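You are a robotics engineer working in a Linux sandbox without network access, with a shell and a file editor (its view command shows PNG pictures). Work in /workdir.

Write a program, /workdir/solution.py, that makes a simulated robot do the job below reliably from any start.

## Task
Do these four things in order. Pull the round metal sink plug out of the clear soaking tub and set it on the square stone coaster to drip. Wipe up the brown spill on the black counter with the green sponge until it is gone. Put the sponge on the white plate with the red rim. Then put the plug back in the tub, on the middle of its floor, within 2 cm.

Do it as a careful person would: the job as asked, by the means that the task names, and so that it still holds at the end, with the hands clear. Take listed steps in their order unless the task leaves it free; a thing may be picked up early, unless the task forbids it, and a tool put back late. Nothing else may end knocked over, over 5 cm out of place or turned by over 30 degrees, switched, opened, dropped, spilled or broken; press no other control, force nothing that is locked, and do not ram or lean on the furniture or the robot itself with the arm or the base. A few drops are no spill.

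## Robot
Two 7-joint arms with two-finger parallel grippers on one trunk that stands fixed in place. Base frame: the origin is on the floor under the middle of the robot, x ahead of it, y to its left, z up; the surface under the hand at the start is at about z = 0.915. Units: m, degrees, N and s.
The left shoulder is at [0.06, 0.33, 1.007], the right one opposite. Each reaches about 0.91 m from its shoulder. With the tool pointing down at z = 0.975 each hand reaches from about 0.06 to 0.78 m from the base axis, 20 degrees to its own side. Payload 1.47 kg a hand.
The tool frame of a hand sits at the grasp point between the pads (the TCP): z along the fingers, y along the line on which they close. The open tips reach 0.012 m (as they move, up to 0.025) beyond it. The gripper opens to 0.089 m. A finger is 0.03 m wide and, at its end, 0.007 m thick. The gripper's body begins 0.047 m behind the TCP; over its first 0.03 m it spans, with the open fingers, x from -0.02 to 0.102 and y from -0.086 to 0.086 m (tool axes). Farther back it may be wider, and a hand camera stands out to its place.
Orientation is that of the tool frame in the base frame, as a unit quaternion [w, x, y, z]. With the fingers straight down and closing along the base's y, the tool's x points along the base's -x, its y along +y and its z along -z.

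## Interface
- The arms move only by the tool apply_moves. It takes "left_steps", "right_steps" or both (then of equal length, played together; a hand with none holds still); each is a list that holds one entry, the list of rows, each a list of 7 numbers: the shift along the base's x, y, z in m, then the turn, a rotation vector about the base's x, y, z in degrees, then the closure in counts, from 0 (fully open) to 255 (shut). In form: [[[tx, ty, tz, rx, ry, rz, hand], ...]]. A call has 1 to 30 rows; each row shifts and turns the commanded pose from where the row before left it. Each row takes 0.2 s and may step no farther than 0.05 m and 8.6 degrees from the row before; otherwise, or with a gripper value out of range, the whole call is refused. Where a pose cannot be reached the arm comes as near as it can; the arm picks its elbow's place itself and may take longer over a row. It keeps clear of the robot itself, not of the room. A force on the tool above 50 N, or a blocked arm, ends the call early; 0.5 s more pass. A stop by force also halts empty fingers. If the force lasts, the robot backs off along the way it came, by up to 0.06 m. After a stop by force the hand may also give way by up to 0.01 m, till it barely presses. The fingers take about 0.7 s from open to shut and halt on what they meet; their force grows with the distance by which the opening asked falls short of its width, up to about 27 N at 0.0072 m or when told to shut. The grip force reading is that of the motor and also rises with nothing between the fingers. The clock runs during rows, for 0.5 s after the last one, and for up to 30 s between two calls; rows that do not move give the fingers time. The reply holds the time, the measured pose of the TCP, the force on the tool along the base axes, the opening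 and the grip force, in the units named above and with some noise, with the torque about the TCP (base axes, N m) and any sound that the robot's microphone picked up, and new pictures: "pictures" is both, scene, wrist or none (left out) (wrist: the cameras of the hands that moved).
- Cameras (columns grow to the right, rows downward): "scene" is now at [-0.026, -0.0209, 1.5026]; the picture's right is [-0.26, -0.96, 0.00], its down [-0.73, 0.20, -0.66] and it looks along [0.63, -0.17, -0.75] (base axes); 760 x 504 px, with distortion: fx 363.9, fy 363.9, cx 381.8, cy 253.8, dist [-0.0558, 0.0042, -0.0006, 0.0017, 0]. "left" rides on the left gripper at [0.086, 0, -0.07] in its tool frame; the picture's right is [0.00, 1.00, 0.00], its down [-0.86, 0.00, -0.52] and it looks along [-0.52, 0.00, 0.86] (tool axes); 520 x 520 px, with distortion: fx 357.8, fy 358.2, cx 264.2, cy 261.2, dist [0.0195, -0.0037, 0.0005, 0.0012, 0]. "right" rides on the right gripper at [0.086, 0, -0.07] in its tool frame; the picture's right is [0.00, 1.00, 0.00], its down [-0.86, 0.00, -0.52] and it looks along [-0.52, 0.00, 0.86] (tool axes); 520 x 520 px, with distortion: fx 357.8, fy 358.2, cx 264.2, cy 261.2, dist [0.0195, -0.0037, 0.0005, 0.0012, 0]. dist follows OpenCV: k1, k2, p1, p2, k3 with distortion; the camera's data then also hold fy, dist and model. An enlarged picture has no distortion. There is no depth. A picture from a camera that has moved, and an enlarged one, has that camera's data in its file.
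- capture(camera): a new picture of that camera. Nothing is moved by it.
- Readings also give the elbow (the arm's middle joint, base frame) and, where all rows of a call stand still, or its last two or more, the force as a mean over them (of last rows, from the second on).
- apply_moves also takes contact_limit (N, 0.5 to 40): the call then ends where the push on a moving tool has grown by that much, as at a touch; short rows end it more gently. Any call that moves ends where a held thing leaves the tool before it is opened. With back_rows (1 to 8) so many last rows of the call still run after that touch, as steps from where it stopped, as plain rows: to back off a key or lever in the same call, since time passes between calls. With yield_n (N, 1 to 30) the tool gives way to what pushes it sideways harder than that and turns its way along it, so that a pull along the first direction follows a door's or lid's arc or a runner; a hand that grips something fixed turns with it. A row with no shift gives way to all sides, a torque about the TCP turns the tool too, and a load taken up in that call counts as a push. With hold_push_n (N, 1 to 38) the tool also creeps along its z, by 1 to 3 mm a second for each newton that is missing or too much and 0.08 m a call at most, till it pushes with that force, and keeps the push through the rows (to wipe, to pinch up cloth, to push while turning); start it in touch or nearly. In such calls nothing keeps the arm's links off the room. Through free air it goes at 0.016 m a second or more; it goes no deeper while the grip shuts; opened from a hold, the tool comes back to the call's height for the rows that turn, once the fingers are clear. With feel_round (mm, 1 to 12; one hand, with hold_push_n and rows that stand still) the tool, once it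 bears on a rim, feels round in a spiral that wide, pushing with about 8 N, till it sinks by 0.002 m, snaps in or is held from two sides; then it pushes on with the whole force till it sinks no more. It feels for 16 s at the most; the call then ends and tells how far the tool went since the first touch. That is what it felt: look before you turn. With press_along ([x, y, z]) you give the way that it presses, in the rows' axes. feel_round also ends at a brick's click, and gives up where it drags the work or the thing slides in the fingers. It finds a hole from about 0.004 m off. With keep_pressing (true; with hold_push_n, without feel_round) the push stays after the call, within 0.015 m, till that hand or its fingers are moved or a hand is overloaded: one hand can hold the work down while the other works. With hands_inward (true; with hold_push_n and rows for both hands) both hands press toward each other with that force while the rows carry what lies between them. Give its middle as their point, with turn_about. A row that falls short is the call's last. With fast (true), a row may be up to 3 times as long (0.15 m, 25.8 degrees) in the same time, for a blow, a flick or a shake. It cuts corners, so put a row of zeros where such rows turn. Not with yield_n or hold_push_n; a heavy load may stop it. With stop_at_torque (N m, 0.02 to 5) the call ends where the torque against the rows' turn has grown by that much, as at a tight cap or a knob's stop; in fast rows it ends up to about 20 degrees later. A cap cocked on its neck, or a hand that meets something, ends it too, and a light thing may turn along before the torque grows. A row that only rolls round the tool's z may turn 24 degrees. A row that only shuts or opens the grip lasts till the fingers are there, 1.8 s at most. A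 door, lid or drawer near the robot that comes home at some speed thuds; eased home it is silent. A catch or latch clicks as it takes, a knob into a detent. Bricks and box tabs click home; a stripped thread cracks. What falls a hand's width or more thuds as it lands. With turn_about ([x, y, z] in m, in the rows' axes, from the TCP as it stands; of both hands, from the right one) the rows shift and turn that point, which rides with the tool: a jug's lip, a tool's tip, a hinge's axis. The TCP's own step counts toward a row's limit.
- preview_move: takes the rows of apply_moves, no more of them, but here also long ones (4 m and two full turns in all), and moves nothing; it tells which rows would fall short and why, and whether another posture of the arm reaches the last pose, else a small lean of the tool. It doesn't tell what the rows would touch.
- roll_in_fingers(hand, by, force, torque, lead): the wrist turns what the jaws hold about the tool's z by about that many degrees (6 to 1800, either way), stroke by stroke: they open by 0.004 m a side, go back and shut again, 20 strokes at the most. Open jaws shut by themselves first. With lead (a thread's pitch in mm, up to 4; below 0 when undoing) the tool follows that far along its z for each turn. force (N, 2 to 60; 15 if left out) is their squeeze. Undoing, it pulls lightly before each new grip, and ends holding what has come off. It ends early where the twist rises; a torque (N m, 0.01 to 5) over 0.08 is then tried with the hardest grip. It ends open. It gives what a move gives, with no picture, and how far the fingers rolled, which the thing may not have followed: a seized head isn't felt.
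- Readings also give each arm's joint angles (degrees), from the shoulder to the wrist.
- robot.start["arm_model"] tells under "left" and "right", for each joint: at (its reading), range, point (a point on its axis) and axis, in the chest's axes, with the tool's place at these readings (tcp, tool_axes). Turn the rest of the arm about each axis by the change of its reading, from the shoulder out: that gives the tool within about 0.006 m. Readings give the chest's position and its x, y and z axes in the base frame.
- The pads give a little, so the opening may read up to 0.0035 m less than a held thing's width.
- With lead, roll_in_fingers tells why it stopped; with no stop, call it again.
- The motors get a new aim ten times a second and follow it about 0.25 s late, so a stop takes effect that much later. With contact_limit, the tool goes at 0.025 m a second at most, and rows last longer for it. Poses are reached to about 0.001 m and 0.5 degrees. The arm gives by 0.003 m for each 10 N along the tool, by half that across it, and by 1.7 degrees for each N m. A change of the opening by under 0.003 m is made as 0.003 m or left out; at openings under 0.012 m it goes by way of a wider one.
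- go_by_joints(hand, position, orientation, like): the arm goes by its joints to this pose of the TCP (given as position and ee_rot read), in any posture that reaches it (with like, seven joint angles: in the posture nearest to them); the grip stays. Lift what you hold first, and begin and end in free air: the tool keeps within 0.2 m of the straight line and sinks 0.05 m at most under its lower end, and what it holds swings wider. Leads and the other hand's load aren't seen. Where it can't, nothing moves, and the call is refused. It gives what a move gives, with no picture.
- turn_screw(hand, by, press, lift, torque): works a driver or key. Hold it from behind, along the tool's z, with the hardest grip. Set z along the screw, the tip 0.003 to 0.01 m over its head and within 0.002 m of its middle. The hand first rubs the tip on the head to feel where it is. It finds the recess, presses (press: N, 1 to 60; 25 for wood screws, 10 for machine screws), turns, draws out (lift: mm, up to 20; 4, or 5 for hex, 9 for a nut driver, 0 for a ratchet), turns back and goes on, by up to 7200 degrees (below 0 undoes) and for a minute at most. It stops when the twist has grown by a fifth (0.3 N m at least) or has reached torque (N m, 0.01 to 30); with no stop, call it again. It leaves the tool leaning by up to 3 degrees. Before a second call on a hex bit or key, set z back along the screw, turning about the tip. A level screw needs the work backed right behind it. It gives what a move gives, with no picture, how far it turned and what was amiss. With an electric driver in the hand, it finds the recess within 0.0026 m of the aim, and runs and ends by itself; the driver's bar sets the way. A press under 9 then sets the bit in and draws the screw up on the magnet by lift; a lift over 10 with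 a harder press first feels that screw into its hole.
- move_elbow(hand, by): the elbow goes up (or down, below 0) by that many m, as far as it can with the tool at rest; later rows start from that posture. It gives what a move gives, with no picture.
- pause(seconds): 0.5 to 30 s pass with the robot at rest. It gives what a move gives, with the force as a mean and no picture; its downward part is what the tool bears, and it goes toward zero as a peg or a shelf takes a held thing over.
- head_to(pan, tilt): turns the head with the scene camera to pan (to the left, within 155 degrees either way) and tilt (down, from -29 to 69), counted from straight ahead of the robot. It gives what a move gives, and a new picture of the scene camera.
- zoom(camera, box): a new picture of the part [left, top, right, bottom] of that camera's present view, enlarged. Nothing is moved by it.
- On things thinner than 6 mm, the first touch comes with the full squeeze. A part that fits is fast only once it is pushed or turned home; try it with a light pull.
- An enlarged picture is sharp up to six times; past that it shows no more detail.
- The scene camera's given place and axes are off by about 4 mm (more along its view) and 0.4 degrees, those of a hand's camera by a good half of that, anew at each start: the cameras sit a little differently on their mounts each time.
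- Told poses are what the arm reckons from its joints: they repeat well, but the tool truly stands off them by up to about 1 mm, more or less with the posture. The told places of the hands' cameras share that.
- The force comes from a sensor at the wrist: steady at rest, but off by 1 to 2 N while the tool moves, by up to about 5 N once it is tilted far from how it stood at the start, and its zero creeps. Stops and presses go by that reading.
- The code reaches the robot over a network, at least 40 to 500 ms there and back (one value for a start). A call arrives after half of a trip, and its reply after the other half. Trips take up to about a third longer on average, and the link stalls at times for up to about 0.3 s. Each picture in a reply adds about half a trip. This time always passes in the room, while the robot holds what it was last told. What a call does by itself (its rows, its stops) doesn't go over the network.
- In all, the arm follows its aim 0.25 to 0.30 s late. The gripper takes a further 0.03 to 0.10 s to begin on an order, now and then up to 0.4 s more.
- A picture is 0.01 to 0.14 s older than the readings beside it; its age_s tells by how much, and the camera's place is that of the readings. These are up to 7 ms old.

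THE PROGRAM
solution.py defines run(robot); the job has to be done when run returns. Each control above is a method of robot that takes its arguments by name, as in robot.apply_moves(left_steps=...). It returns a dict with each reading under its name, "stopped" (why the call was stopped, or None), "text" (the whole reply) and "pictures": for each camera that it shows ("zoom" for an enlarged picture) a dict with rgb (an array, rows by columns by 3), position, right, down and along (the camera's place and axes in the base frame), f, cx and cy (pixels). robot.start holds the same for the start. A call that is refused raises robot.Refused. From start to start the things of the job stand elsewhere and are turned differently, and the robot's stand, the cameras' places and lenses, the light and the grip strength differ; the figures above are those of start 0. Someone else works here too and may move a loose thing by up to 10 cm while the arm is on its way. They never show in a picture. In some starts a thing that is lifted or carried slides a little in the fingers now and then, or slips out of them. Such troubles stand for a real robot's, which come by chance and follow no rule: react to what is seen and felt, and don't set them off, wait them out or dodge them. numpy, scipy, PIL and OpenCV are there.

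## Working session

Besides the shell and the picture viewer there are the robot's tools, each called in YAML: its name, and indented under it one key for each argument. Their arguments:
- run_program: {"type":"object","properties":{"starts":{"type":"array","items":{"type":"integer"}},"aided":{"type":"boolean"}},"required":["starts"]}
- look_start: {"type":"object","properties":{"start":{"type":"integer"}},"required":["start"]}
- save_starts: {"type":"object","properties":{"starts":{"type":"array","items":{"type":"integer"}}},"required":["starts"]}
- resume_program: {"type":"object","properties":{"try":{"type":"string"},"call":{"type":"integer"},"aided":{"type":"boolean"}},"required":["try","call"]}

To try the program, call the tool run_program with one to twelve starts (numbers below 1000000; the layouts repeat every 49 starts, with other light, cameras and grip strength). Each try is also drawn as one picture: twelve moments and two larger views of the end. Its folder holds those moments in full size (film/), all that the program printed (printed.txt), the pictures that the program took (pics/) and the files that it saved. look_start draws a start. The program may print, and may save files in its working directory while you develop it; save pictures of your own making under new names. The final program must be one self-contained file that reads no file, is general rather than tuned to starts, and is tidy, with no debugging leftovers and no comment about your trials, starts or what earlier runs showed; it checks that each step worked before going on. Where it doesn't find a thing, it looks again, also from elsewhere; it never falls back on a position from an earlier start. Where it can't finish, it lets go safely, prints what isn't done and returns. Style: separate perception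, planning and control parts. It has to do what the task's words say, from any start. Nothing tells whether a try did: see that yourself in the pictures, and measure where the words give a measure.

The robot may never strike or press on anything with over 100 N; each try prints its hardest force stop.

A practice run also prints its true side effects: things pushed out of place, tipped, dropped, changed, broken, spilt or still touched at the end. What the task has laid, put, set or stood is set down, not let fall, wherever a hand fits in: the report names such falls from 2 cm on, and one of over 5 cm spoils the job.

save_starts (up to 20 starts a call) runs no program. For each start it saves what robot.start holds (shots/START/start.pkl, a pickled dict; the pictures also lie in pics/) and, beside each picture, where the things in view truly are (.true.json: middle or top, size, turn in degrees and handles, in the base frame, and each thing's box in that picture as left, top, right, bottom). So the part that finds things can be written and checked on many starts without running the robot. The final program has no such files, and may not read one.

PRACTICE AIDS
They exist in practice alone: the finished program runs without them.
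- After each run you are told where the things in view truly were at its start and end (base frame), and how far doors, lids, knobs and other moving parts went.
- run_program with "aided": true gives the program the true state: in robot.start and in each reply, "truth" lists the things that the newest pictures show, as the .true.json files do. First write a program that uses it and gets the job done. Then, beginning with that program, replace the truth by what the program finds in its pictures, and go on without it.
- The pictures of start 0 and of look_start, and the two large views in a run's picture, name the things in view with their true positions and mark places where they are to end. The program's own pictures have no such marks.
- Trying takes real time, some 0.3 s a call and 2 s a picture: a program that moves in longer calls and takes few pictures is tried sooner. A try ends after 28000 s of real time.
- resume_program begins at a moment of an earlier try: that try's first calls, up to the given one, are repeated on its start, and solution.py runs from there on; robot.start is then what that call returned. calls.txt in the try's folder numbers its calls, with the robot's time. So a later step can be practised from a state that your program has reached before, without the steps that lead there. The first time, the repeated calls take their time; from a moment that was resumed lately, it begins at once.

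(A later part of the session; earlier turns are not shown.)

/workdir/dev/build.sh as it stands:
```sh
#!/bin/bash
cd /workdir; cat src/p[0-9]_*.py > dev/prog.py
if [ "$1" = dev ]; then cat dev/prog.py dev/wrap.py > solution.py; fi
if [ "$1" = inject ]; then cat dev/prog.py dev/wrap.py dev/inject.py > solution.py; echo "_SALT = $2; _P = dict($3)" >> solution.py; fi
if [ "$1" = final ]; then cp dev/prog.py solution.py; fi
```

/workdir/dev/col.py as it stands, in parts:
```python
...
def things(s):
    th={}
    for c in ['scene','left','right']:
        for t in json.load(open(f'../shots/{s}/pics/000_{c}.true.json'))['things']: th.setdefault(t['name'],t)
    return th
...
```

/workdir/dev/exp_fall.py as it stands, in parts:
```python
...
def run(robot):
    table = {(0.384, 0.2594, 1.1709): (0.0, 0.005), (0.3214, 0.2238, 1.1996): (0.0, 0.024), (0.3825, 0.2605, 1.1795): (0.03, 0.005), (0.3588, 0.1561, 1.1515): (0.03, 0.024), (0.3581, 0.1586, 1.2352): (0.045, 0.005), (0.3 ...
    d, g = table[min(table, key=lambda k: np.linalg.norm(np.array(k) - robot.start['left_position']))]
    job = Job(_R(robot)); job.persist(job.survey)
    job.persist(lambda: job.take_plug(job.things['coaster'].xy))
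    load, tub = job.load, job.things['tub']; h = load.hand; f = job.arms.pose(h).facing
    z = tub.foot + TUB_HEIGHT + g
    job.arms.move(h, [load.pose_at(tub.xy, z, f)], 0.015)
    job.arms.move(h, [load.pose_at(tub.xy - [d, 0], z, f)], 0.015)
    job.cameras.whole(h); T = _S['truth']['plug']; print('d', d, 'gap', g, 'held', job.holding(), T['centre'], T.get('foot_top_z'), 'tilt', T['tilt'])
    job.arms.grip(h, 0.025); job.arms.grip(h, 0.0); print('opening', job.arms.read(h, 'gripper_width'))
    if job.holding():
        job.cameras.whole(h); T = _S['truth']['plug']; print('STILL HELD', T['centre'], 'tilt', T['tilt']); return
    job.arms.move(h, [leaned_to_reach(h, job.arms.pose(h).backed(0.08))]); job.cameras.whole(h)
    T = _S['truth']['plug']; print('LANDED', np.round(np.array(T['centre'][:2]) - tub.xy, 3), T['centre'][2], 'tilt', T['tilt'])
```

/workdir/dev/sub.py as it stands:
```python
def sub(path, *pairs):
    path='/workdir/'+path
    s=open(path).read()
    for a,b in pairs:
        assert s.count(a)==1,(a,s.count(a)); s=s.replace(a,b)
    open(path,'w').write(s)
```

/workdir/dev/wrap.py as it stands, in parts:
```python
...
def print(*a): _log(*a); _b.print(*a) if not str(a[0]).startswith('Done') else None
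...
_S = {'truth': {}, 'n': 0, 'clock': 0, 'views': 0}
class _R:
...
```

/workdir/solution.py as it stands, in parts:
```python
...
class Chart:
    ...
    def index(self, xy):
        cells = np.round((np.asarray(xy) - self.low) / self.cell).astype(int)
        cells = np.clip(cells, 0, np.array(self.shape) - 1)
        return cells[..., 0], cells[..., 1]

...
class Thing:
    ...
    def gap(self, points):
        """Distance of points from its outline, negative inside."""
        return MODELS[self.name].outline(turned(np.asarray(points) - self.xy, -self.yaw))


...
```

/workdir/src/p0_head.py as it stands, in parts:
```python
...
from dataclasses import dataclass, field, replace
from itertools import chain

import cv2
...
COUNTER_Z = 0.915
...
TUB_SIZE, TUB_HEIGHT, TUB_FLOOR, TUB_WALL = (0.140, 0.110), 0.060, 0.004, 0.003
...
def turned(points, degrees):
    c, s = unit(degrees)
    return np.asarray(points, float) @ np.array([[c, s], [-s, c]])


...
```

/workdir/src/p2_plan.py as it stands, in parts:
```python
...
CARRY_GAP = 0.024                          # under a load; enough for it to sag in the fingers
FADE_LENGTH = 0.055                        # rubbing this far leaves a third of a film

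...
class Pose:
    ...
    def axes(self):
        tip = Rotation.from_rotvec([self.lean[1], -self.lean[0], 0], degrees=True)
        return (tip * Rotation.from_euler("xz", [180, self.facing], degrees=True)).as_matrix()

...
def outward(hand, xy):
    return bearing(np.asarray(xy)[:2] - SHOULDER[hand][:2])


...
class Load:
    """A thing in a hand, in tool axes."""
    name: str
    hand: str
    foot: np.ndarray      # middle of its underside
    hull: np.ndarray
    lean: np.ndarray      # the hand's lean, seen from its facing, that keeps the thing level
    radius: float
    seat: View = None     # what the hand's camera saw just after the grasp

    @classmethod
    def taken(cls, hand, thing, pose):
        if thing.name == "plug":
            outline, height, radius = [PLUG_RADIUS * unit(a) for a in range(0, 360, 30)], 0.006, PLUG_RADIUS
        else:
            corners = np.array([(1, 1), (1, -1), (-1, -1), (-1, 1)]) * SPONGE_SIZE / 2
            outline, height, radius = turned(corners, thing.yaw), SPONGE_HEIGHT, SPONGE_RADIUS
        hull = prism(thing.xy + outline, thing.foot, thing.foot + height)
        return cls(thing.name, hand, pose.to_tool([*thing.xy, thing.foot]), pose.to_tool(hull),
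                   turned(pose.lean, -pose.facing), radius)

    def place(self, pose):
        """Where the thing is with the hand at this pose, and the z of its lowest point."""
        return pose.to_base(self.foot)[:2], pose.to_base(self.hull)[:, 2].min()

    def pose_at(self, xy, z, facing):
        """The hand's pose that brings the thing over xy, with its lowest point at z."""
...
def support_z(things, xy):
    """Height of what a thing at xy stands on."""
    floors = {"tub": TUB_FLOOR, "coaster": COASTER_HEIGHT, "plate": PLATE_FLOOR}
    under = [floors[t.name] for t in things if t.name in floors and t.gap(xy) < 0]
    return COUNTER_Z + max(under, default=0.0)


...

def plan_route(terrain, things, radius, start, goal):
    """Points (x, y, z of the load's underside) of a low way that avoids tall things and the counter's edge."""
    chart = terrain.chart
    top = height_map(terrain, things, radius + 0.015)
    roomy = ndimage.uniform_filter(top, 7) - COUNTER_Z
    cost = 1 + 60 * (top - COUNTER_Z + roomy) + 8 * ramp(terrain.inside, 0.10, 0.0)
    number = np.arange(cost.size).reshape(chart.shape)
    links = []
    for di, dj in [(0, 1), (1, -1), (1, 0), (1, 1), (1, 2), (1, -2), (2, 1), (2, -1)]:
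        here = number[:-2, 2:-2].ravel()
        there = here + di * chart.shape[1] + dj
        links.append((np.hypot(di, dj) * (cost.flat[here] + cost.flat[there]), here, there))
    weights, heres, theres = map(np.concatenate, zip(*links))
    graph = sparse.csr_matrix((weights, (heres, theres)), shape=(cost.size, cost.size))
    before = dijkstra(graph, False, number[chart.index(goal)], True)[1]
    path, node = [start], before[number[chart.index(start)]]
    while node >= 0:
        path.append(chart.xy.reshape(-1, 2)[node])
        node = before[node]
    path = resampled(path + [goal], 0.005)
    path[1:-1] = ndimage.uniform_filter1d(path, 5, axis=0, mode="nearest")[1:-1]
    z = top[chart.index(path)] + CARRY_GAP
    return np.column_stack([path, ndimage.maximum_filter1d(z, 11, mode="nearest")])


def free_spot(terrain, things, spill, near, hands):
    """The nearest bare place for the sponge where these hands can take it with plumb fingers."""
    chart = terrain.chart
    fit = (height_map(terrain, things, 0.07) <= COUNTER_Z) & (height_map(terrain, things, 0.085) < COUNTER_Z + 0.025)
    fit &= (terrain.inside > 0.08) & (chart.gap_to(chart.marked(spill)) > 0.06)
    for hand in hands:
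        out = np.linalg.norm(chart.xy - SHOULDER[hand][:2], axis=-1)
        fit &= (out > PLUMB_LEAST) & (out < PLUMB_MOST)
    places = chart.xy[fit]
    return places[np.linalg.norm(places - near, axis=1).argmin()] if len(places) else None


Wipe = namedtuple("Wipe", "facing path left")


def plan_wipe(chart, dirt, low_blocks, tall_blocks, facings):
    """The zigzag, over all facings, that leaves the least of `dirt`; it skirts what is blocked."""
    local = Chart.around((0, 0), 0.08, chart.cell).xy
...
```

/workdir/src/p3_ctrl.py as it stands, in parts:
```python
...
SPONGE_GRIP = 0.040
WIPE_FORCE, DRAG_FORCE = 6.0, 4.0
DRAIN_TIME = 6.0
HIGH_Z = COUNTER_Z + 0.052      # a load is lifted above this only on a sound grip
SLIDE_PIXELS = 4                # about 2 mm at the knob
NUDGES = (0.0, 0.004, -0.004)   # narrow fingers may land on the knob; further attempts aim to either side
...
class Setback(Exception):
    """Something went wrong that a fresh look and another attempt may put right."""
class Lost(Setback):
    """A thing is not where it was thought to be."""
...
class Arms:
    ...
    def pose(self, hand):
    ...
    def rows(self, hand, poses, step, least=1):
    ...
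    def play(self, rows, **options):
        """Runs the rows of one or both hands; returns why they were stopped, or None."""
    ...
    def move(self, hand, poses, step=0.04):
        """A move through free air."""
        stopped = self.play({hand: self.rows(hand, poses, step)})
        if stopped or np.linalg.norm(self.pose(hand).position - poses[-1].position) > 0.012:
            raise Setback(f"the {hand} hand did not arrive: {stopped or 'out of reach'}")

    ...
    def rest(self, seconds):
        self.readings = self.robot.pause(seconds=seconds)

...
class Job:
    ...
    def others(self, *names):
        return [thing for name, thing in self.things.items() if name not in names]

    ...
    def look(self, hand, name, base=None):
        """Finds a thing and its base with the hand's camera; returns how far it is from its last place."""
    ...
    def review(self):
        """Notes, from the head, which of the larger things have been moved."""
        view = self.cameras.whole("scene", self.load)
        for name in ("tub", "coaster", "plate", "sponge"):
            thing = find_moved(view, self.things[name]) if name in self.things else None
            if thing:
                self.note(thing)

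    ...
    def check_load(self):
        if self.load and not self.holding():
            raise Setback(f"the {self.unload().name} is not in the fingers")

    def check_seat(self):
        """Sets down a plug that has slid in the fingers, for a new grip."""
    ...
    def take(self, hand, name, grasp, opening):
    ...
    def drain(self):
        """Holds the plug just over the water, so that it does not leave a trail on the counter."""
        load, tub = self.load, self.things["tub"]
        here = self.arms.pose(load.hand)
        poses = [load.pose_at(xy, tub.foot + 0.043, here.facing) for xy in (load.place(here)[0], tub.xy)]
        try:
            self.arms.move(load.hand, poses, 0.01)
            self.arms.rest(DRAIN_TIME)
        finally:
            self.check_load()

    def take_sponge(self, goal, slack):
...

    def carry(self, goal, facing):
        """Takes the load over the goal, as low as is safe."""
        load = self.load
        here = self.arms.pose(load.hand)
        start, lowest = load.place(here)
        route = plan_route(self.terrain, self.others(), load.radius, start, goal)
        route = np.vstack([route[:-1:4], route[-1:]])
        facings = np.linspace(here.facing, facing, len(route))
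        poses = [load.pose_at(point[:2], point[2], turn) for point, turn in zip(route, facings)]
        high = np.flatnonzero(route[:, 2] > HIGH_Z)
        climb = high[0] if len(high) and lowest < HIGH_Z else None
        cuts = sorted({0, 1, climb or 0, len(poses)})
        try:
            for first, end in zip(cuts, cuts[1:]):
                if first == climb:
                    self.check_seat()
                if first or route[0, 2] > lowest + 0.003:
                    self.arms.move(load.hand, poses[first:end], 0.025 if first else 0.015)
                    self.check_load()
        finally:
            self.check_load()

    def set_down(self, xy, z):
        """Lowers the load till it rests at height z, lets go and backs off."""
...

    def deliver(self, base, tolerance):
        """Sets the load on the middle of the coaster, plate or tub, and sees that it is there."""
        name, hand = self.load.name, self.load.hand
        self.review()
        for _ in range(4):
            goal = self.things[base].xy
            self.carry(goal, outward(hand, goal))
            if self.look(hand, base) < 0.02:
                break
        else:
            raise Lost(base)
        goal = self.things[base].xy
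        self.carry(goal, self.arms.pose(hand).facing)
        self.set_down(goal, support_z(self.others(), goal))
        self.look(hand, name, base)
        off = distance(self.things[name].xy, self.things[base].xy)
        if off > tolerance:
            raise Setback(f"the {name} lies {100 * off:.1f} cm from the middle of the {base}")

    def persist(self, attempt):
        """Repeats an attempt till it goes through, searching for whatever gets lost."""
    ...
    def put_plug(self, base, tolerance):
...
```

run_program:
  starts: [1,2,3,4,5,6,7,8,9,10,12,13]
  aided: true

```text
start 1: the program ran to its end; ended at 40 s after 22 calls; force stops 0; side effects: utility sink drain plug was dropped, not set down; plug was let fall 6 cm into its place; picture: runs/048_start1/film.png
truly, at the start (base frame, m): plug middle [0.633, 0.02, 0.932], turned -90.0 degrees; travertine coaster middle [0.343, 0.053, 0.919], turned -67.0 degrees; green sponge middle [0.68, 0.23, 0.93]; side plate middle [0.421, -0.178, 0.925], turned 49.0 degrees; soak tub top [0.633, 0.02, 0.919], turned -90.0 degrees; soaking tub middle [0.633, 0.02, 0.945], turned -90.0 degrees; nut dish middle [0.673, -0.21, 0.938], turned -90.0 degrees; pecan in its shell middle [0.545, -0.385, 0.931], turned -90.0 degrees; pecan in its shell middle [0.545, -0.417, 0.931], turned -83.0 degrees
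truly, at the end (base frame, m): plug middle [0.637, 0.019, 0.932], turned -97.0 degrees; travertine coaster middle [0.343, 0.053, 0.919], turned -67.0 degrees; green sponge middle [0.68, 0.23, 0.93]; side plate middle [0.421, -0.178, 0.925], turned 49.0 degrees; soak tub top [0.633, 0.02, 0.919], turned -90.0 degrees; soaking tub middle [0.633, 0.02, 0.945], turned -90.0 degrees; nut dish middle [0.673, -0.21, 0.938], turned -90.0 degrees; citrus press middle [0.877, -0.03, 1.035], turned -90.0 degrees; citrus press lever middle [0.949, -0.03, 1.257], turned to 0.0 degrees (shut 0.0, open 92.0); pecan cracker middle [0.892, -0.27, 0.954], turned -90.0 degrees; pecan cracker lever middle [0.953, -0.27, 1.089], turned to 0.0 degrees (shut 0.0, open 92.0); pecan in its shell middle [0.545, -0.385, 0.931], turned -90.0 degrees
truly, parts that move: citrus press lever turns from 0 (shut) to 92 (open) degrees: 0 at the start, 0 to 0 on the way, 0 at the end; pecan cracker lever turns from 0 (shut) to 92 (open) degrees: 0 at the start, 0 to 0 on the way, 0 at the end
d 0.0 gap 0.005 held True [0.637, 0.019, 0.993] [0.98, 1.007] tilt 0
opening 0.0
LANDED [ 0.002 -0.002] 0.932 tilt 0

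start 2: the program ran to its end; ended at 44 s after 22 calls; force stops 0; side effects: utility sink drain plug was dropped, not set down; plug was let fall 8 cm into its place; picture: runs/048_start2/film.png
truly, at the start (base frame, m): plug middle [0.652, 0.02, 0.932], turned -90.0 degrees; travertine coaster middle [0.448, 0.091, 0.919], turned 69.0 degrees; green sponge middle [0.78, 0.23, 0.93]; side plate middle [0.477, -0.226, 0.925], turned 4.0 degrees; soaking tub middle [0.652, 0.02, 0.945], turned -90.0 degrees; nut dish middle [0.692, -0.21, 0.938], turned -90.0 degrees; pecan in its shell middle [0.645, -0.385, 0.931], turned -90.0 degrees
truly, at the end (base frame, m): plug middle [0.652, 0.016, 0.932], turned -102.0 degrees; travertine coaster middle [0.448, 0.091, 0.919], turned 69.0 degrees; green sponge middle [0.78, 0.23, 0.93]; side plate middle [0.477, -0.226, 0.925], turned 4.0 degrees; soak tub top [0.652, 0.02, 0.919], turned -90.0 degrees; soaking tub middle [0.652, 0.02, 0.945], turned -90.0 degrees; nut dish middle [0.692, -0.21, 0.938], turned -90.0 degrees; citrus press middle [0.978, -0.03, 1.035], turned -90.0 degrees; citrus press lever middle [1.049, -0.03, 1.257], turned to 0.0 degrees (shut 0.0, open 92.0); pecan in its shell middle [0.645, -0.385, 0.931], turned -90.0 degrees
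truly, parts that move: citrus press lever turns from 0 (shut) to 92 (open) degrees: 0 at the start, 0 to 0 on the way, 0 at the end
d 0.0 gap 0.024 held True [0.652, 0.017, 1.014] [0.999, 1.03] tilt 3
opening 0.0
LANDED [ 0.005 -0.005] 0.932 tilt 0

start 3: the program ran to its end; ended at 59 s after 29 calls; force stops 0; side effects: utility sink drain plug tipped; plug was let fall 3 cm into its place; picture: runs/048_start3/film.png
truly, at the start (base frame, m): plug middle [0.652, 0.02, 0.932], turned -90.0 degrees; travertine coaster middle [0.273, 0.199, 0.919], turned 29.0 degrees; green sponge middle [0.73, 0.23, 0.93]; side plate middle [0.466, -0.224, 0.925], turned 88.0 degrees; soak tub top [0.652, 0.02, 0.919], turned -90.0 degrees; soaking tub middle [0.652, 0.02, 0.945], turned -90.0 degrees; nut dish middle [0.692, -0.21, 0.938], turned -90.0 degrees; pecan in its shell middle [0.595, -0.385, 0.931], turned -90.0 degrees; pecan in its shell middle [0.595, -0.417, 0.931], turned -83.0 degrees
truly, at the end (base frame, m): plug middle [0.628, 0.025, 0.955], turned -91.0 degrees; travertine coaster middle [0.273, 0.199, 0.919], turned 29.0 degrees; green sponge middle [0.73, 0.23, 0.93]; side plate middle [0.466, -0.224, 0.925], turned 88.0 degrees; soak tub top [0.652, 0.02, 0.919], turned -90.0 degrees; soaking tub middle [0.652, 0.02, 0.945], turned -90.0 degrees; nut dish middle [0.692, -0.21, 0.938], turned -90.0 degrees; citrus press middle [0.927, -0.03, 1.035], turned -90.0 degrees; pecan in its shell middle [0.595, -0.385, 0.931], turned -90.0 degrees
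truly, parts that move: citrus press lever turns from 0 (shut) to 92 (open) degrees: 0 at the start, 0 to 0 on the way, 0 at the end; pecan cracker lever turns from 0 (shut) to 92 (open) degrees: 0 at the start, 0 to 0 on the way, 0 at the end
d 0.03 gap 0.005 held True [0.625, 0.023, 0.994] [0.98, 1.008] tilt 1
opening 0.0
LANDED [-0.026  0.002] 0.955 tilt 59

start 4: the program ran to its end; ended at 55 s after 24 calls; force stops 0; side effects: utility sink drain plug tipped; utility sink drain plug was dropped, not set down; plug was let fall 6 cm into its place; picture: runs/048_start4/film.png
truly, at the start (base frame, m): plug middle [0.49, 0.02, 0.932], turned -90.0 degrees; travertine coaster middle [0.263, 0.035, 0.919], turned -175.0 degrees; green sponge middle [0.73, 0.23, 0.93]; side plate middle [0.336, -0.347, 0.925], turned -167.0 degrees; soak tub top [0.49, 0.02, 0.919], turned -90.0 degrees; soaking tub middle [0.49, 0.02, 0.945], turned -90.0 degrees; nut dish middle [0.53, -0.21, 0.938], turned -90.0 degrees; pecan in its shell middle [0.595, -0.385, 0.931], turned -90.0 degrees; pecan in its shell middle [0.595, -0.417, 0.931], turned -83.0 degrees
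truly, at the end (base frame, m): plug middle [0.506, 0.015, 0.936], turned -87.0 degrees; travertine coaster middle [0.263, 0.035, 0.919], turned -175.0 degrees; green sponge middle [0.73, 0.23, 0.93]; side plate middle [0.336, -0.347, 0.925], turned -167.0 degrees; soak tub top [0.49, 0.02, 0.919], turned -90.0 degrees; soaking tub middle [0.49, 0.02, 0.945], turned -90.0 degrees; nut dish middle [0.53, -0.21, 0.938], turned -90.0 degrees
d 0.03 gap 0.024 held True [0.462, 0.016, 1.012] [0.998, 1.025] tilt 0
opening 0.0
LANDED [ 0.016 -0.003] 0.936 tilt 140

start 5: the program ran to its end; ended at 43 s after 21 calls; force stops 0; side effects: utility sink drain plug is still touched; picture: runs/048_start5/film.png
truly, at the start (base frame, m): plug middle [0.55, -0.041, 0.932], turned -90.0 degrees; travertine coaster middle [0.341, 0.001, 0.919], turned 151.0 degrees; green sponge middle [0.73, 0.23, 0.93]; side plate middle [0.362, -0.358, 0.925], turned -146.0 degrees; soak tub top [0.55, -0.041, 0.919], turned -90.0 degrees; soaking tub middle [0.55, -0.041, 0.945], turned -90.0 degrees; nut dish middle [0.59, -0.271, 0.938], turned -90.0 degrees; pecan in its shell middle [0.595, -0.385, 0.931], turned -90.0 degrees; pecan in its shell middle [0.595, -0.417, 0.931], turned -83.0 degrees
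truly, at the end (base frame, m): plug middle [0.506, -0.047, 0.987], turned -89.0 degrees; travertine coaster middle [0.341, 0.001, 0.919], turned 151.0 degrees; green sponge middle [0.73, 0.23, 0.93]; side plate middle [0.362, -0.358, 0.925], turned -146.0 degrees; soak tub top [0.55, -0.041, 0.919], turned -90.0 degrees; soaking tub middle [0.55, -0.041, 0.945], turned -90.0 degrees; nut dish middle [0.59, -0.271, 0.938], turned -90.0 degrees; pecan in its shell middle [0.595, -0.385, 0.931], turned -90.0 degrees; pecan in its shell middle [0.595, -0.417, 0.931], turned -83.0 degrees; orange half middle [0.685, -0.405, 0.939], turned -90.0 degrees; pecan in its shell middle [0.595, -0.449, 0.931], turned -96.0 degrees
d 0.045 gap 0.005 held True [0.504, -0.044, 0.994] [0.98, 1.007] tilt 0
opening 0.0221
STILL HELD [0.506, -0.047, 0.987] tilt 14

start 6: the program ran to its end; ended at 46 s after 22 calls; force stops 0; side effects: utility sink drain plug tipped; utility sink drain plug was dropped, not set down; plug was let fall 8 cm into its place; picture: runs/048_start6/film.png
truly, at the start (base frame, m): plug middle [0.558, -0.03, 0.932], turned -90.0 degrees; travertine coaster middle [0.384, -0.051, 0.919], turned 155.0 degrees; green sponge middle [0.68, 0.18, 0.93]; side plate middle [0.365, -0.311, 0.925], turned 170.0 degrees; soak tub top [0.558, -0.03, 0.919], turned -90.0 degrees; soaking tub middle [0.558, -0.03, 0.945], turned -90.0 degrees; nut dish middle [0.598, -0.26, 0.938], turned -90.0 degrees
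truly, at the end (base frame, m): plug middle [0.554, -0.028, 0.932], turned -90.0 degrees; travertine coaster middle [0.384, -0.051, 0.919], turned 155.0 degrees; green sponge middle [0.68, 0.18, 0.93]; side plate middle [0.365, -0.311, 0.925], turned 170.0 degrees; soak tub top [0.558, -0.03, 0.919], turned -90.0 degrees; soaking tub middle [0.558, -0.03, 0.945], turned -90.0 degrees; nut dish middle [0.598, -0.26, 0.938], turned -90.0 degrees; citrus press middle [0.877, -0.08, 1.035], turned -90.0 degrees; pecan in its shell middle [0.545, -0.435, 0.931], turned -90.0 degrees
truly, parts that move: citrus press lever turns from 0 (shut) to 92 (open) degrees: 0 at the start, 0 to 0 on the way, 0 at the end
d 0.045 gap 0.024 held True [0.517, -0.032, 1.014] [1.0, 1.027] tilt 0
opening 0.0
LANDED [-0.004  0.001] 0.932 tilt 180

start 7: the program ran to its end; ended at 39 s after 21 calls; force stops 0; side effects: utility sink drain plug is still touched; picture: runs/048_start7/film.png
truly, at the start (base frame, m): plug middle [0.418, 0.02, 0.932], turned -90.0 degrees; travertine coaster middle [0.244, 0.081, 0.919], turned -36.0 degrees; green sponge middle [0.68, 0.23, 0.93]; side plate middle [0.271, -0.183, 0.925], turned -80.0 degrees; soak tub top [0.418, 0.02, 0.919], turned -90.0 degrees; soaking tub middle [0.418, 0.02, 0.945], turned -90.0 degrees; nut dish middle [0.458, -0.21, 0.938], turned -90.0 degrees; pecan in its shell middle [0.545, -0.385, 0.931], turned -90.0 degrees; pecan in its shell middle [0.545, -0.417, 0.931], turned -83.0 degrees
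truly, at the end (base frame, m): plug middle [0.36, 0.019, 0.988], turned -89.0 degrees; travertine coaster middle [0.244, 0.081, 0.919], turned -36.0 degrees; green sponge middle [0.68, 0.23, 0.93]; side plate middle [0.271, -0.183, 0.925], turned -80.0 degrees; soak tub top [0.418, 0.02, 0.919], turned -90.0 degrees; soaking tub middle [0.418, 0.02, 0.945], turned -90.0 degrees; nut dish middle [0.458, -0.21, 0.938], turned -90.0 degrees
d 0.06 gap 0.005 held True [0.361, 0.018, 0.993] [0.98, 1.007] tilt 0
opening 0.0211
STILL HELD [0.36, 0.019, 0.988] tilt 4

start 8: the program ran to its end; ended at 46 s after 22 calls; force stops 0; side effects: utility sink drain plug tipped; utility sink drain plug was dropped, not set down; plug was let fall 6 cm into its place; picture: runs/048_start8/film.png
truly, at the start (base frame, m): plug middle [0.648, 0.07, 0.932], turned -90.0 degrees; travertine coaster middle [0.272, 0.144, 0.919], turned 155.0 degrees; green sponge middle [0.68, 0.28, 0.93]; side plate middle [0.333, -0.11, 0.925], turned -146.0 degrees; soak tub top [0.648, 0.07, 0.919], turned -90.0 degrees; pecan in its shell middle [0.545, -0.463, 0.931], turned -82.0 degrees; pecan in its shell middle [0.545, -0.495, 0.931], turned -94.0 degrees; pecan in its shell middle [0.545, -0.431, 0.931], turned -92.0 degrees; pecan in its shell middle [0.545, -0.527, 0.931], turned -94.0 degrees; pecan in its shell middle [0.545, -0.399, 0.931], turned -96.0 degrees; pecan in its shell middle [0.545, -0.559, 0.931], turned -82.0 degrees; pecan in its shell middle [0.545, -0.367, 0.931], turned -83.0 degrees; pecan in its shell middle [0.545, -0.335, 0.931], turned -90.0 degrees; wooden fruit tray middle [0.6, -0.45, 0.932], turned -90.0 degrees; orange half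 middle [0.635, -0.443, 0.939], turned -90.0 degrees; orange half middle [0.635, -0.531, 0.939], turned -90.0 degrees
truly, at the end (base frame, m): plug middle [0.526, 0.082, 0.932], turned 57.0 degrees; travertine coaster middle [0.272, 0.144, 0.919], turned 155.0 degrees; green sponge middle [0.68, 0.28, 0.93]; side plate middle [0.333, -0.11, 0.925], turned -146.0 degrees; soak tub top [0.648, 0.07, 0.919], turned -90.0 degrees; soaking tub middle [0.648, 0.07, 0.945], turned -90.0 degrees; nut dish middle [0.688, -0.16, 0.938], turned -90.0 degrees; citrus press middle [0.878, 0.02, 1.035], turned -90.0 degrees; citrus press lever middle [0.949, 0.02, 1.257], turned to 0.0 degrees (shut 0.0, open 92.0); pecan in its shell middle [0.545, -0.335, 0.931], turned -90.0 degrees
truly, parts that move: citrus press lever turns from 0 (shut) to 92 (open) degrees: 0 at the start, 0 to 0 on the way, 0 at the end; pecan cracker lever turns from 0 (shut) to 92 (open) degrees: 0 at the start, 0 to 0 on the way, 0 at the end
d 0.06 gap 0.024 held True [0.591, 0.07, 1.013] [0.999, 1.027] tilt 0
opening 0.0
LANDED [-0.121  0.012] 0.932 tilt 139

start 9: the program ran to its end; ended at 48 s after 21 calls; force stops 0; side effects: utility sink drain plug is still touched; picture: runs/048_start9/film.png
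truly, at the start (base frame, m): plug middle [0.448, -0.03, 0.932], turned -90.0 degrees; travertine coaster middle [0.264, -0.187, 0.919], turned 30.0 degrees; green sponge middle [0.68, 0.18, 0.93]; side plate middle [0.294, -0.391, 0.925], turned -12.0 degrees; soak tub top [0.448, -0.03, 0.919], turned -90.0 degrees; soaking tub middle [0.448, -0.03, 0.945], turned -90.0 degrees; nut dish middle [0.488, -0.26, 0.938], turned -90.0 degrees
truly, at the end (base frame, m): plug middle [0.38, -0.029, 0.985], turned -87.0 degrees; travertine coaster middle [0.264, -0.187, 0.919], turned 30.0 degrees; green sponge middle [0.68, 0.18, 0.93]; side plate middle [0.294, -0.391, 0.925], turned -12.0 degrees; soak tub top [0.448, -0.03, 0.919], turned -90.0 degrees; soaking tub middle [0.448, -0.03, 0.945], turned -90.0 degrees; nut dish middle [0.488, -0.26, 0.938], turned -90.0 degrees; pecan in its shell middle [0.545, -0.435, 0.931], turned -90.0 degrees
d 0.07 gap 0.005 held True [0.381, -0.032, 0.994] [0.98, 1.007] tilt 0
opening 0.022
STILL HELD [0.38, -0.029, 0.985] tilt 18

start 10: the program ran to its end; ended at 50 s after 22 calls; force stops 0; side effects: utility sink drain plug was dropped, not set down; plug was let fall 7 cm into its place; picture: runs/048_start10/film.png
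truly, at the start (base frame, m): plug middle [0.633, 0.07, 0.932], turned -90.0 degrees; travertine coaster middle [0.331, 0.155, 0.919], turned 124.0 degrees; green sponge middle [0.68, 0.28, 0.93]; side plate middle [0.278, -0.132, 0.925], turned 120.0 degrees; soak tub top [0.633, 0.07, 0.919], turned -90.0 degrees; pecan in its shell middle [0.545, -0.527, 0.931], turned -94.0 degrees; pecan in its shell middle [0.545, -0.495, 0.931], turned -94.0 degrees; pecan in its shell middle [0.545, -0.559, 0.931], turned -82.0 degrees; pecan in its shell middle [0.545, -0.463, 0.931], turned -82.0 degrees; pecan in its shell middle [0.545, -0.431, 0.931], turned -92.0 degrees; pecan in its shell middle [0.545, -0.399, 0.931], turned -96.0 degrees; pecan in its shell middle [0.545, -0.367, 0.931], turned -83.0 degrees; wooden fruit tray middle [0.6, -0.45, 0.932], turned -90.0 degrees; orange half middle [0.635, -0.531, 0.939], turned -90.0 degrees; pecan in its shell middle [0.545, -0.335, 0.931], turned -90.0 degrees; orange half middle [0.635, -0.443, 0.939], turned -90.0 degrees
truly, at the end (base frame, m): plug middle [0.423, 0.059, 0.928], turned -90.0 degrees; travertine coaster middle [0.331, 0.155, 0.919], turned 124.0 degrees; green sponge middle [0.68, 0.28, 0.93]; side plate middle [0.278, -0.132, 0.925], turned 120.0 degrees; soak tub top [0.633, 0.07, 0.919], turned -90.0 degrees; soaking tub middle [0.633, 0.07, 0.945], turned -90.0 degrees; nut dish middle [0.673, -0.16, 0.938], turned -90.0 degrees; citrus press middle [0.878, 0.02, 1.035], turned -90.0 degrees; citrus press lever middle [0.949, 0.02, 1.257], turned to 0.0 degrees (shut 0.0, open 92.0); pecan in its shell middle [0.545, -0.335, 0.931], turned -90.0 degrees
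truly, parts that move: citrus press lever turns from 0 (shut) to 92 (open) degrees: 0 at the start, 0 to 0 on the way, 0 at the end; pecan cracker lever turns from 0 (shut) to 92 (open) degrees: 0 at the start, 0 to 0 on the way, 0 at the end
d 0.07 gap 0.024 held True [0.566, 0.066, 1.013] [0.999, 1.027] tilt 0
opening 0.0
LANDED [-0.208 -0.01 ] 0.928 tilt 0

start 12: the program ran to its end; ended at 56 s after 24 calls; force stops 0; side effects: utility sink drain plug tipped; picture: runs/048_start12/film.png
truly, at the start (base frame, m): plug middle [0.509, 0.02, 0.932], turned -90.0 degrees; travertine coaster middle [0.324, 0.105, 0.919], turned -167.0 degrees; green sponge middle [0.73, 0.23, 0.93]; side plate middle [0.305, -0.222, 0.925], turned -16.0 degrees; soak tub top [0.509, 0.02, 0.919], turned -90.0 degrees; soaking tub middle [0.509, 0.02, 0.945], turned -90.0 degrees; nut dish middle [0.549, -0.21, 0.938], turned -90.0 degrees; pecan in its shell middle [0.595, -0.385, 0.931], turned -90.0 degrees; pecan in its shell middle [0.595, -0.417, 0.931], turned -83.0 degrees
truly, at the end (base frame, m): plug middle [0.433, 0.01, 0.95], turned -91.0 degrees; travertine coaster middle [0.324, 0.105, 0.919], turned -167.0 degrees; green sponge middle [0.73, 0.23, 0.93]; side plate middle [0.305, -0.222, 0.925], turned -16.0 degrees; soak tub top [0.509, 0.02, 0.919], turned -90.0 degrees; soaking tub middle [0.509, 0.02, 0.945], turned -90.0 degrees; nut dish middle [0.549, -0.21, 0.938], turned -90.0 degrees
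d 0.08 gap 0.005 held True [0.432, 0.015, 0.993] [0.98, 1.007] tilt 0
opening 0.0
LANDED [-0.075 -0.008] 0.95 tilt 76

start 13: the program ran to its end; ended at 53 s after 24 calls; force stops 0; side effects: utility sink drain plug was dropped, not set down; plug was let fall 5 cm into its place; picture: runs/048_start13/film.png
truly, at the start (base frame, m): plug middle [0.516, -0.03, 0.932], turned -90.0 degrees; travertine coaster middle [0.289, -0.048, 0.919], turned 133.0 degrees; green sponge middle [0.73, 0.18, 0.93]; side plate middle [0.323, -0.278, 0.925], turned 129.0 degrees; soak tub top [0.516, -0.03, 0.919], turned -90.0 degrees; soaking tub middle [0.516, -0.03, 0.945], turned -90.0 degrees; nut dish middle [0.556, -0.26, 0.938], turned -90.0 degrees; pecan in its shell middle [0.595, -0.435, 0.931], turned -90.0 degrees
truly, at the end (base frame, m): plug middle [0.341, 0.065, 0.928], turned 178.0 degrees; travertine coaster middle [0.289, -0.048, 0.919], turned 133.0 degrees; green sponge middle [0.73, 0.18, 0.93]; side plate middle [0.323, -0.278, 0.925], turned 129.0 degrees; soak tub top [0.516, -0.03, 0.919], turned -90.0 degrees; soaking tub middle [0.516, -0.03, 0.945], turned -90.0 degrees; nut dish middle [0.556, -0.26, 0.938], turned -90.0 degrees
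d 0.08 gap 0.024 held True [0.438, -0.032, 1.012] [0.999, 1.026] tilt 0
opening 0.0
LANDED [-0.173  0.094] 0.928 tilt 0
```

```bash
cd /workdir; cp dev/final_v3.py solution.py
```

```text
(no output)
```

```bash
cd /workdir; cp -r src src_bak7; cd dev; python3 - <<'E'
from sub import sub
sub('src/p0_head.py',("from itertools import chain\n","from itertools import chain, groupby\n"))
sub('src/p2_plan.py',
("FADE_LENGTH = 0.055 ","""RIM_Z = COUNTER_Z + TUB_HEIGHT
SKIM_GAP = 0.005                           # this low over the rim, a slipping plug has least room to tumble
HIGH_Z = COUNTER_Z + 0.052                 # a load is lifted above this only on a sound grip
FADE_LENGTH = 0.055 """),
("    radius: float\n    seat: View","    radius: float\n    rim_gap: float        # under it, where it passes over the tub\n    seat: View"),
("turned(pose.lean, -pose.facing), radius)","turned(pose.lean, -pose.facing), radius, SKIM_GAP if thing.name == \"plug\" else CARRY_GAP)"),
("def plan_route(terrain, things, radius, start, goal):","def plan_route(terrain, things, radius, start, goal, rim_gap=CARRY_GAP):"),
("""    z = top[chart.index(path)] + CARRY_GAP
    return np.column_stack([path, ndimage.maximum_filter1d(z, 11, mode="nearest")])
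""","""    z = top[chart.index(path)]
    z += np.where(np.isclose(z, RIM_Z), rim_gap, CARRY_GAP)
    return np.column_stack([path, ndimage.maximum_filter1d(z, 11, mode="nearest")])


def plan_legs(load, here, route, facing):
    \"\"\"The hand's poses along a route, in legs of one kind each: "lift", "climb", "skim" or "pass".\"\"\"
    route = np.vstack([route[:-1:4], route[-1:]])
    steps, last = [], load.place(here)[1]
    for number, ((*xy, z), turn) in enumerate(zip(route, np.linspace(here.facing, facing, len(route)))):
        if last < HIGH_Z < z:
            kind = "climb"
        elif number == 0:
            kind = "lift"
        else:
            kind = "skim" if np.allclose([last, z], RIM_Z + SKIM_GAP) else "pass"
        if kind != "lift" or z > last + 0.002:
            steps.append((kind, load.pose_at(np.array(xy), z, turn)))
        last = z
    return [(kind, [pose for _, pose in leg]) for kind, leg in groupby(steps, key=lambda step: step[0])]
"""))
sub('src/p3_ctrl.py',
("HIGH_Z = COUNTER_Z + 0.052      # a load is lifted above this only on a sound grip\n",""),
("WIPE_FORCE, DRAG_FORCE = 6.0, 4.0","WIPE_FORCE, DRAG_FORCE, SKIM_FORCE = 6.0, 4.0, 1.5"),
('''        load, tub = self.load, self.things["tub"]
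        here = self.arms.pose(load.hand)
        poses = [load.pose_at(xy, tub.foot + 0.043, here.facing) for xy in (load.place(here)[0], tub.xy)]
        try:
            self.arms.move(load.hand, poses, 0.01)
            self.arms.rest(DRAIN_TIME)
        finally:
            self.check_load()
''','''        self.shift(self.things["tub"].xy, COUNTER_Z + 0.043)
        self.arms.rest(DRAIN_TIME)
        self.check_load()
'''),
('''    def carry(self, goal, facing):
        """Takes the load over the goal, as low as is safe."""
        load = self.load
        here = self.arms.pose(load.hand)
        start, lowest = load.place(here)
        route = plan_route(self.terrain, self.others(), load.radius, start, goal)
        route = np.vstack([route[:-1:4], route[-1:]])
        facings = np.linspace(here.facing, facing, len(route))
        poses = [load.pose_at(point[:2], point[2], turn) for point, turn in zip(route, facings)]
        high = np.flatnonzero(route[:, 2] > HIGH_Z)
        climb = high[0] if len(high) and lowest < HIGH_Z else None
        cuts = sorted({0, 1, climb or 0, len(poses)})
        try:
            for first, end in zip(cuts, cuts[1:]):
                if first == climb:
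                    self.check_seat()
                if first or route[0, 2] > lowest + 0.003:
                    self.arms.move(load.hand, poses[first:end], 0.025 if first else 0.015)
                    self.check_load()
        finally:
            self.check_load()
''','''    def move_load(self, poses, step):
        try:
            self.arms.move(self.load.hand, poses, step)
        finally:
            self.check_load()

    def shift(self, goal, z):
        """Lifts the load to z and takes it straight over a goal close by."""
        here = self.arms.pose(self.load.hand)
        self.move_load([self.load.pose_at(xy, z, here.facing) for xy in (self.load.place(here)[0], goal)], 0.01)

    def skim(self, poses):
        """Feels the way close over the tub's rim; after a touch, the load is to go higher."""
        hand = self.load.hand
        stopped = self.arms.play({hand: self.arms.rows(hand, poses, 0.005)}, contact_limit=SKIM_FORCE)
        self.check_load()
        if stopped:
            self.load.rim_gap = CARRY_GAP
            raise Setback(f"the {self.load.name} has touched the rim")

    def carry(self, goal, facing):
        """Takes the load over the goal, as low as is safe."""
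        load = self.load
        here = self.arms.pose(load.hand)
        route = plan_route(self.terrain, self.others(), load.radius, load.place(here)[0], goal, load.rim_gap)
        for kind, poses in plan_legs(load, here, route, facing):
            if kind == "climb":
                self.check_seat()
            if kind == "skim":
                self.skim(poses)
            else:
                self.move_load(poses, 0.025 if kind == "pass" else 0.015)
'''),
('''    def deliver(self, base, tolerance):
        """Sets the load on the middle of the coaster, plate or tub, and sees that it is there."""
        name, hand = self.load.name, self.load.hand
        self.review()
        for _ in range(4):
            goal = self.things[base].xy
            self.carry(goal, outward(hand, goal))
            if self.look(hand, base) < 0.02:
                break
        else:
            raise Lost(base)
        goal = self.things[base].xy
        self.carry(goal, self.arms.pose(hand).facing)
        self.set_down(goal, support_z(self.others(), goal))
''','''    def bring_over(self, base):
        """Carries the load over the middle of the coaster, plate or tub, as the hand's camera finds it there."""
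        hand = self.load.hand
        self.review()
        for _ in range(4):
            goal = self.things[base].xy
            self.carry(goal, outward(hand, goal))
            if self.look(hand, base) < 0.02:
                return self.carry(self.things[base].xy, self.arms.pose(hand).facing)
        raise Lost(base)

    def deliver(self, base, tolerance):
        """Sets the load on the middle of the coaster, plate or tub, and sees that it is there."""
        name, hand = self.load.name, self.load.hand
        xy, lowest = self.load.place(self.arms.pose(hand))
        if self.things[base].gap(xy) < -0.02 and lowest < support_z(self.others(), xy) + 0.005:
            self.shift(self.things[base].xy, lowest + 0.012)
        else:
            self.bring_over(base)
        goal = self.things[base].xy
        self.set_down(goal, support_z(self.others(), goal))
'''))
E
./build.sh dev; python3 lint.py; python3 - <<'E'
import pickle,itertools
starts=[1,2,3,4,5,6,7,8,9,10,12,13]
keys=[tuple(pickle.load(open(f'../shots/{s}/start.pkl','rb'))['left_position']) for s in starts]
table=dict(zip(keys,itertools.product((0.0,0.007,0.011),(1.0,1.5),('out','in'))))
open('exp_skim.py','w').write('''
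DRAIN_TIME = 3
def run(robot):
    global SKIM_FORCE
    table = %r
    sag, SKIM_FORCE, way = table[min(table, key=lambda k: np.linalg.norm(np.array(k) - robot.start['left_position']))]
    print('sag', sag, 'force', SKIM_FORCE, way)
    job = Job(_R(robot)); job.persist(job.survey); take = job.take
    def lowered(hand, name, grasp, opening):
        take(hand, name, grasp, opening)
        inside = job.things['tub'].gap(grasp.position[:2]) < 0
        if inside == (way == 'out'):
            job.load.hull = job.load.hull + job.arms.pose(hand).axes.T @ [0, 0, sag]
    job.take = lowered
    job.put_plug('coaster', 0.014); print('on coaster', _S['n'])
    job.put_plug('tub', 0.012)
''' % table)
E
cat exp_skim.py >> ../solution.py
```

```text
undefined {}
unused ['run']
odd attrs []
long [] 1547 lines
```

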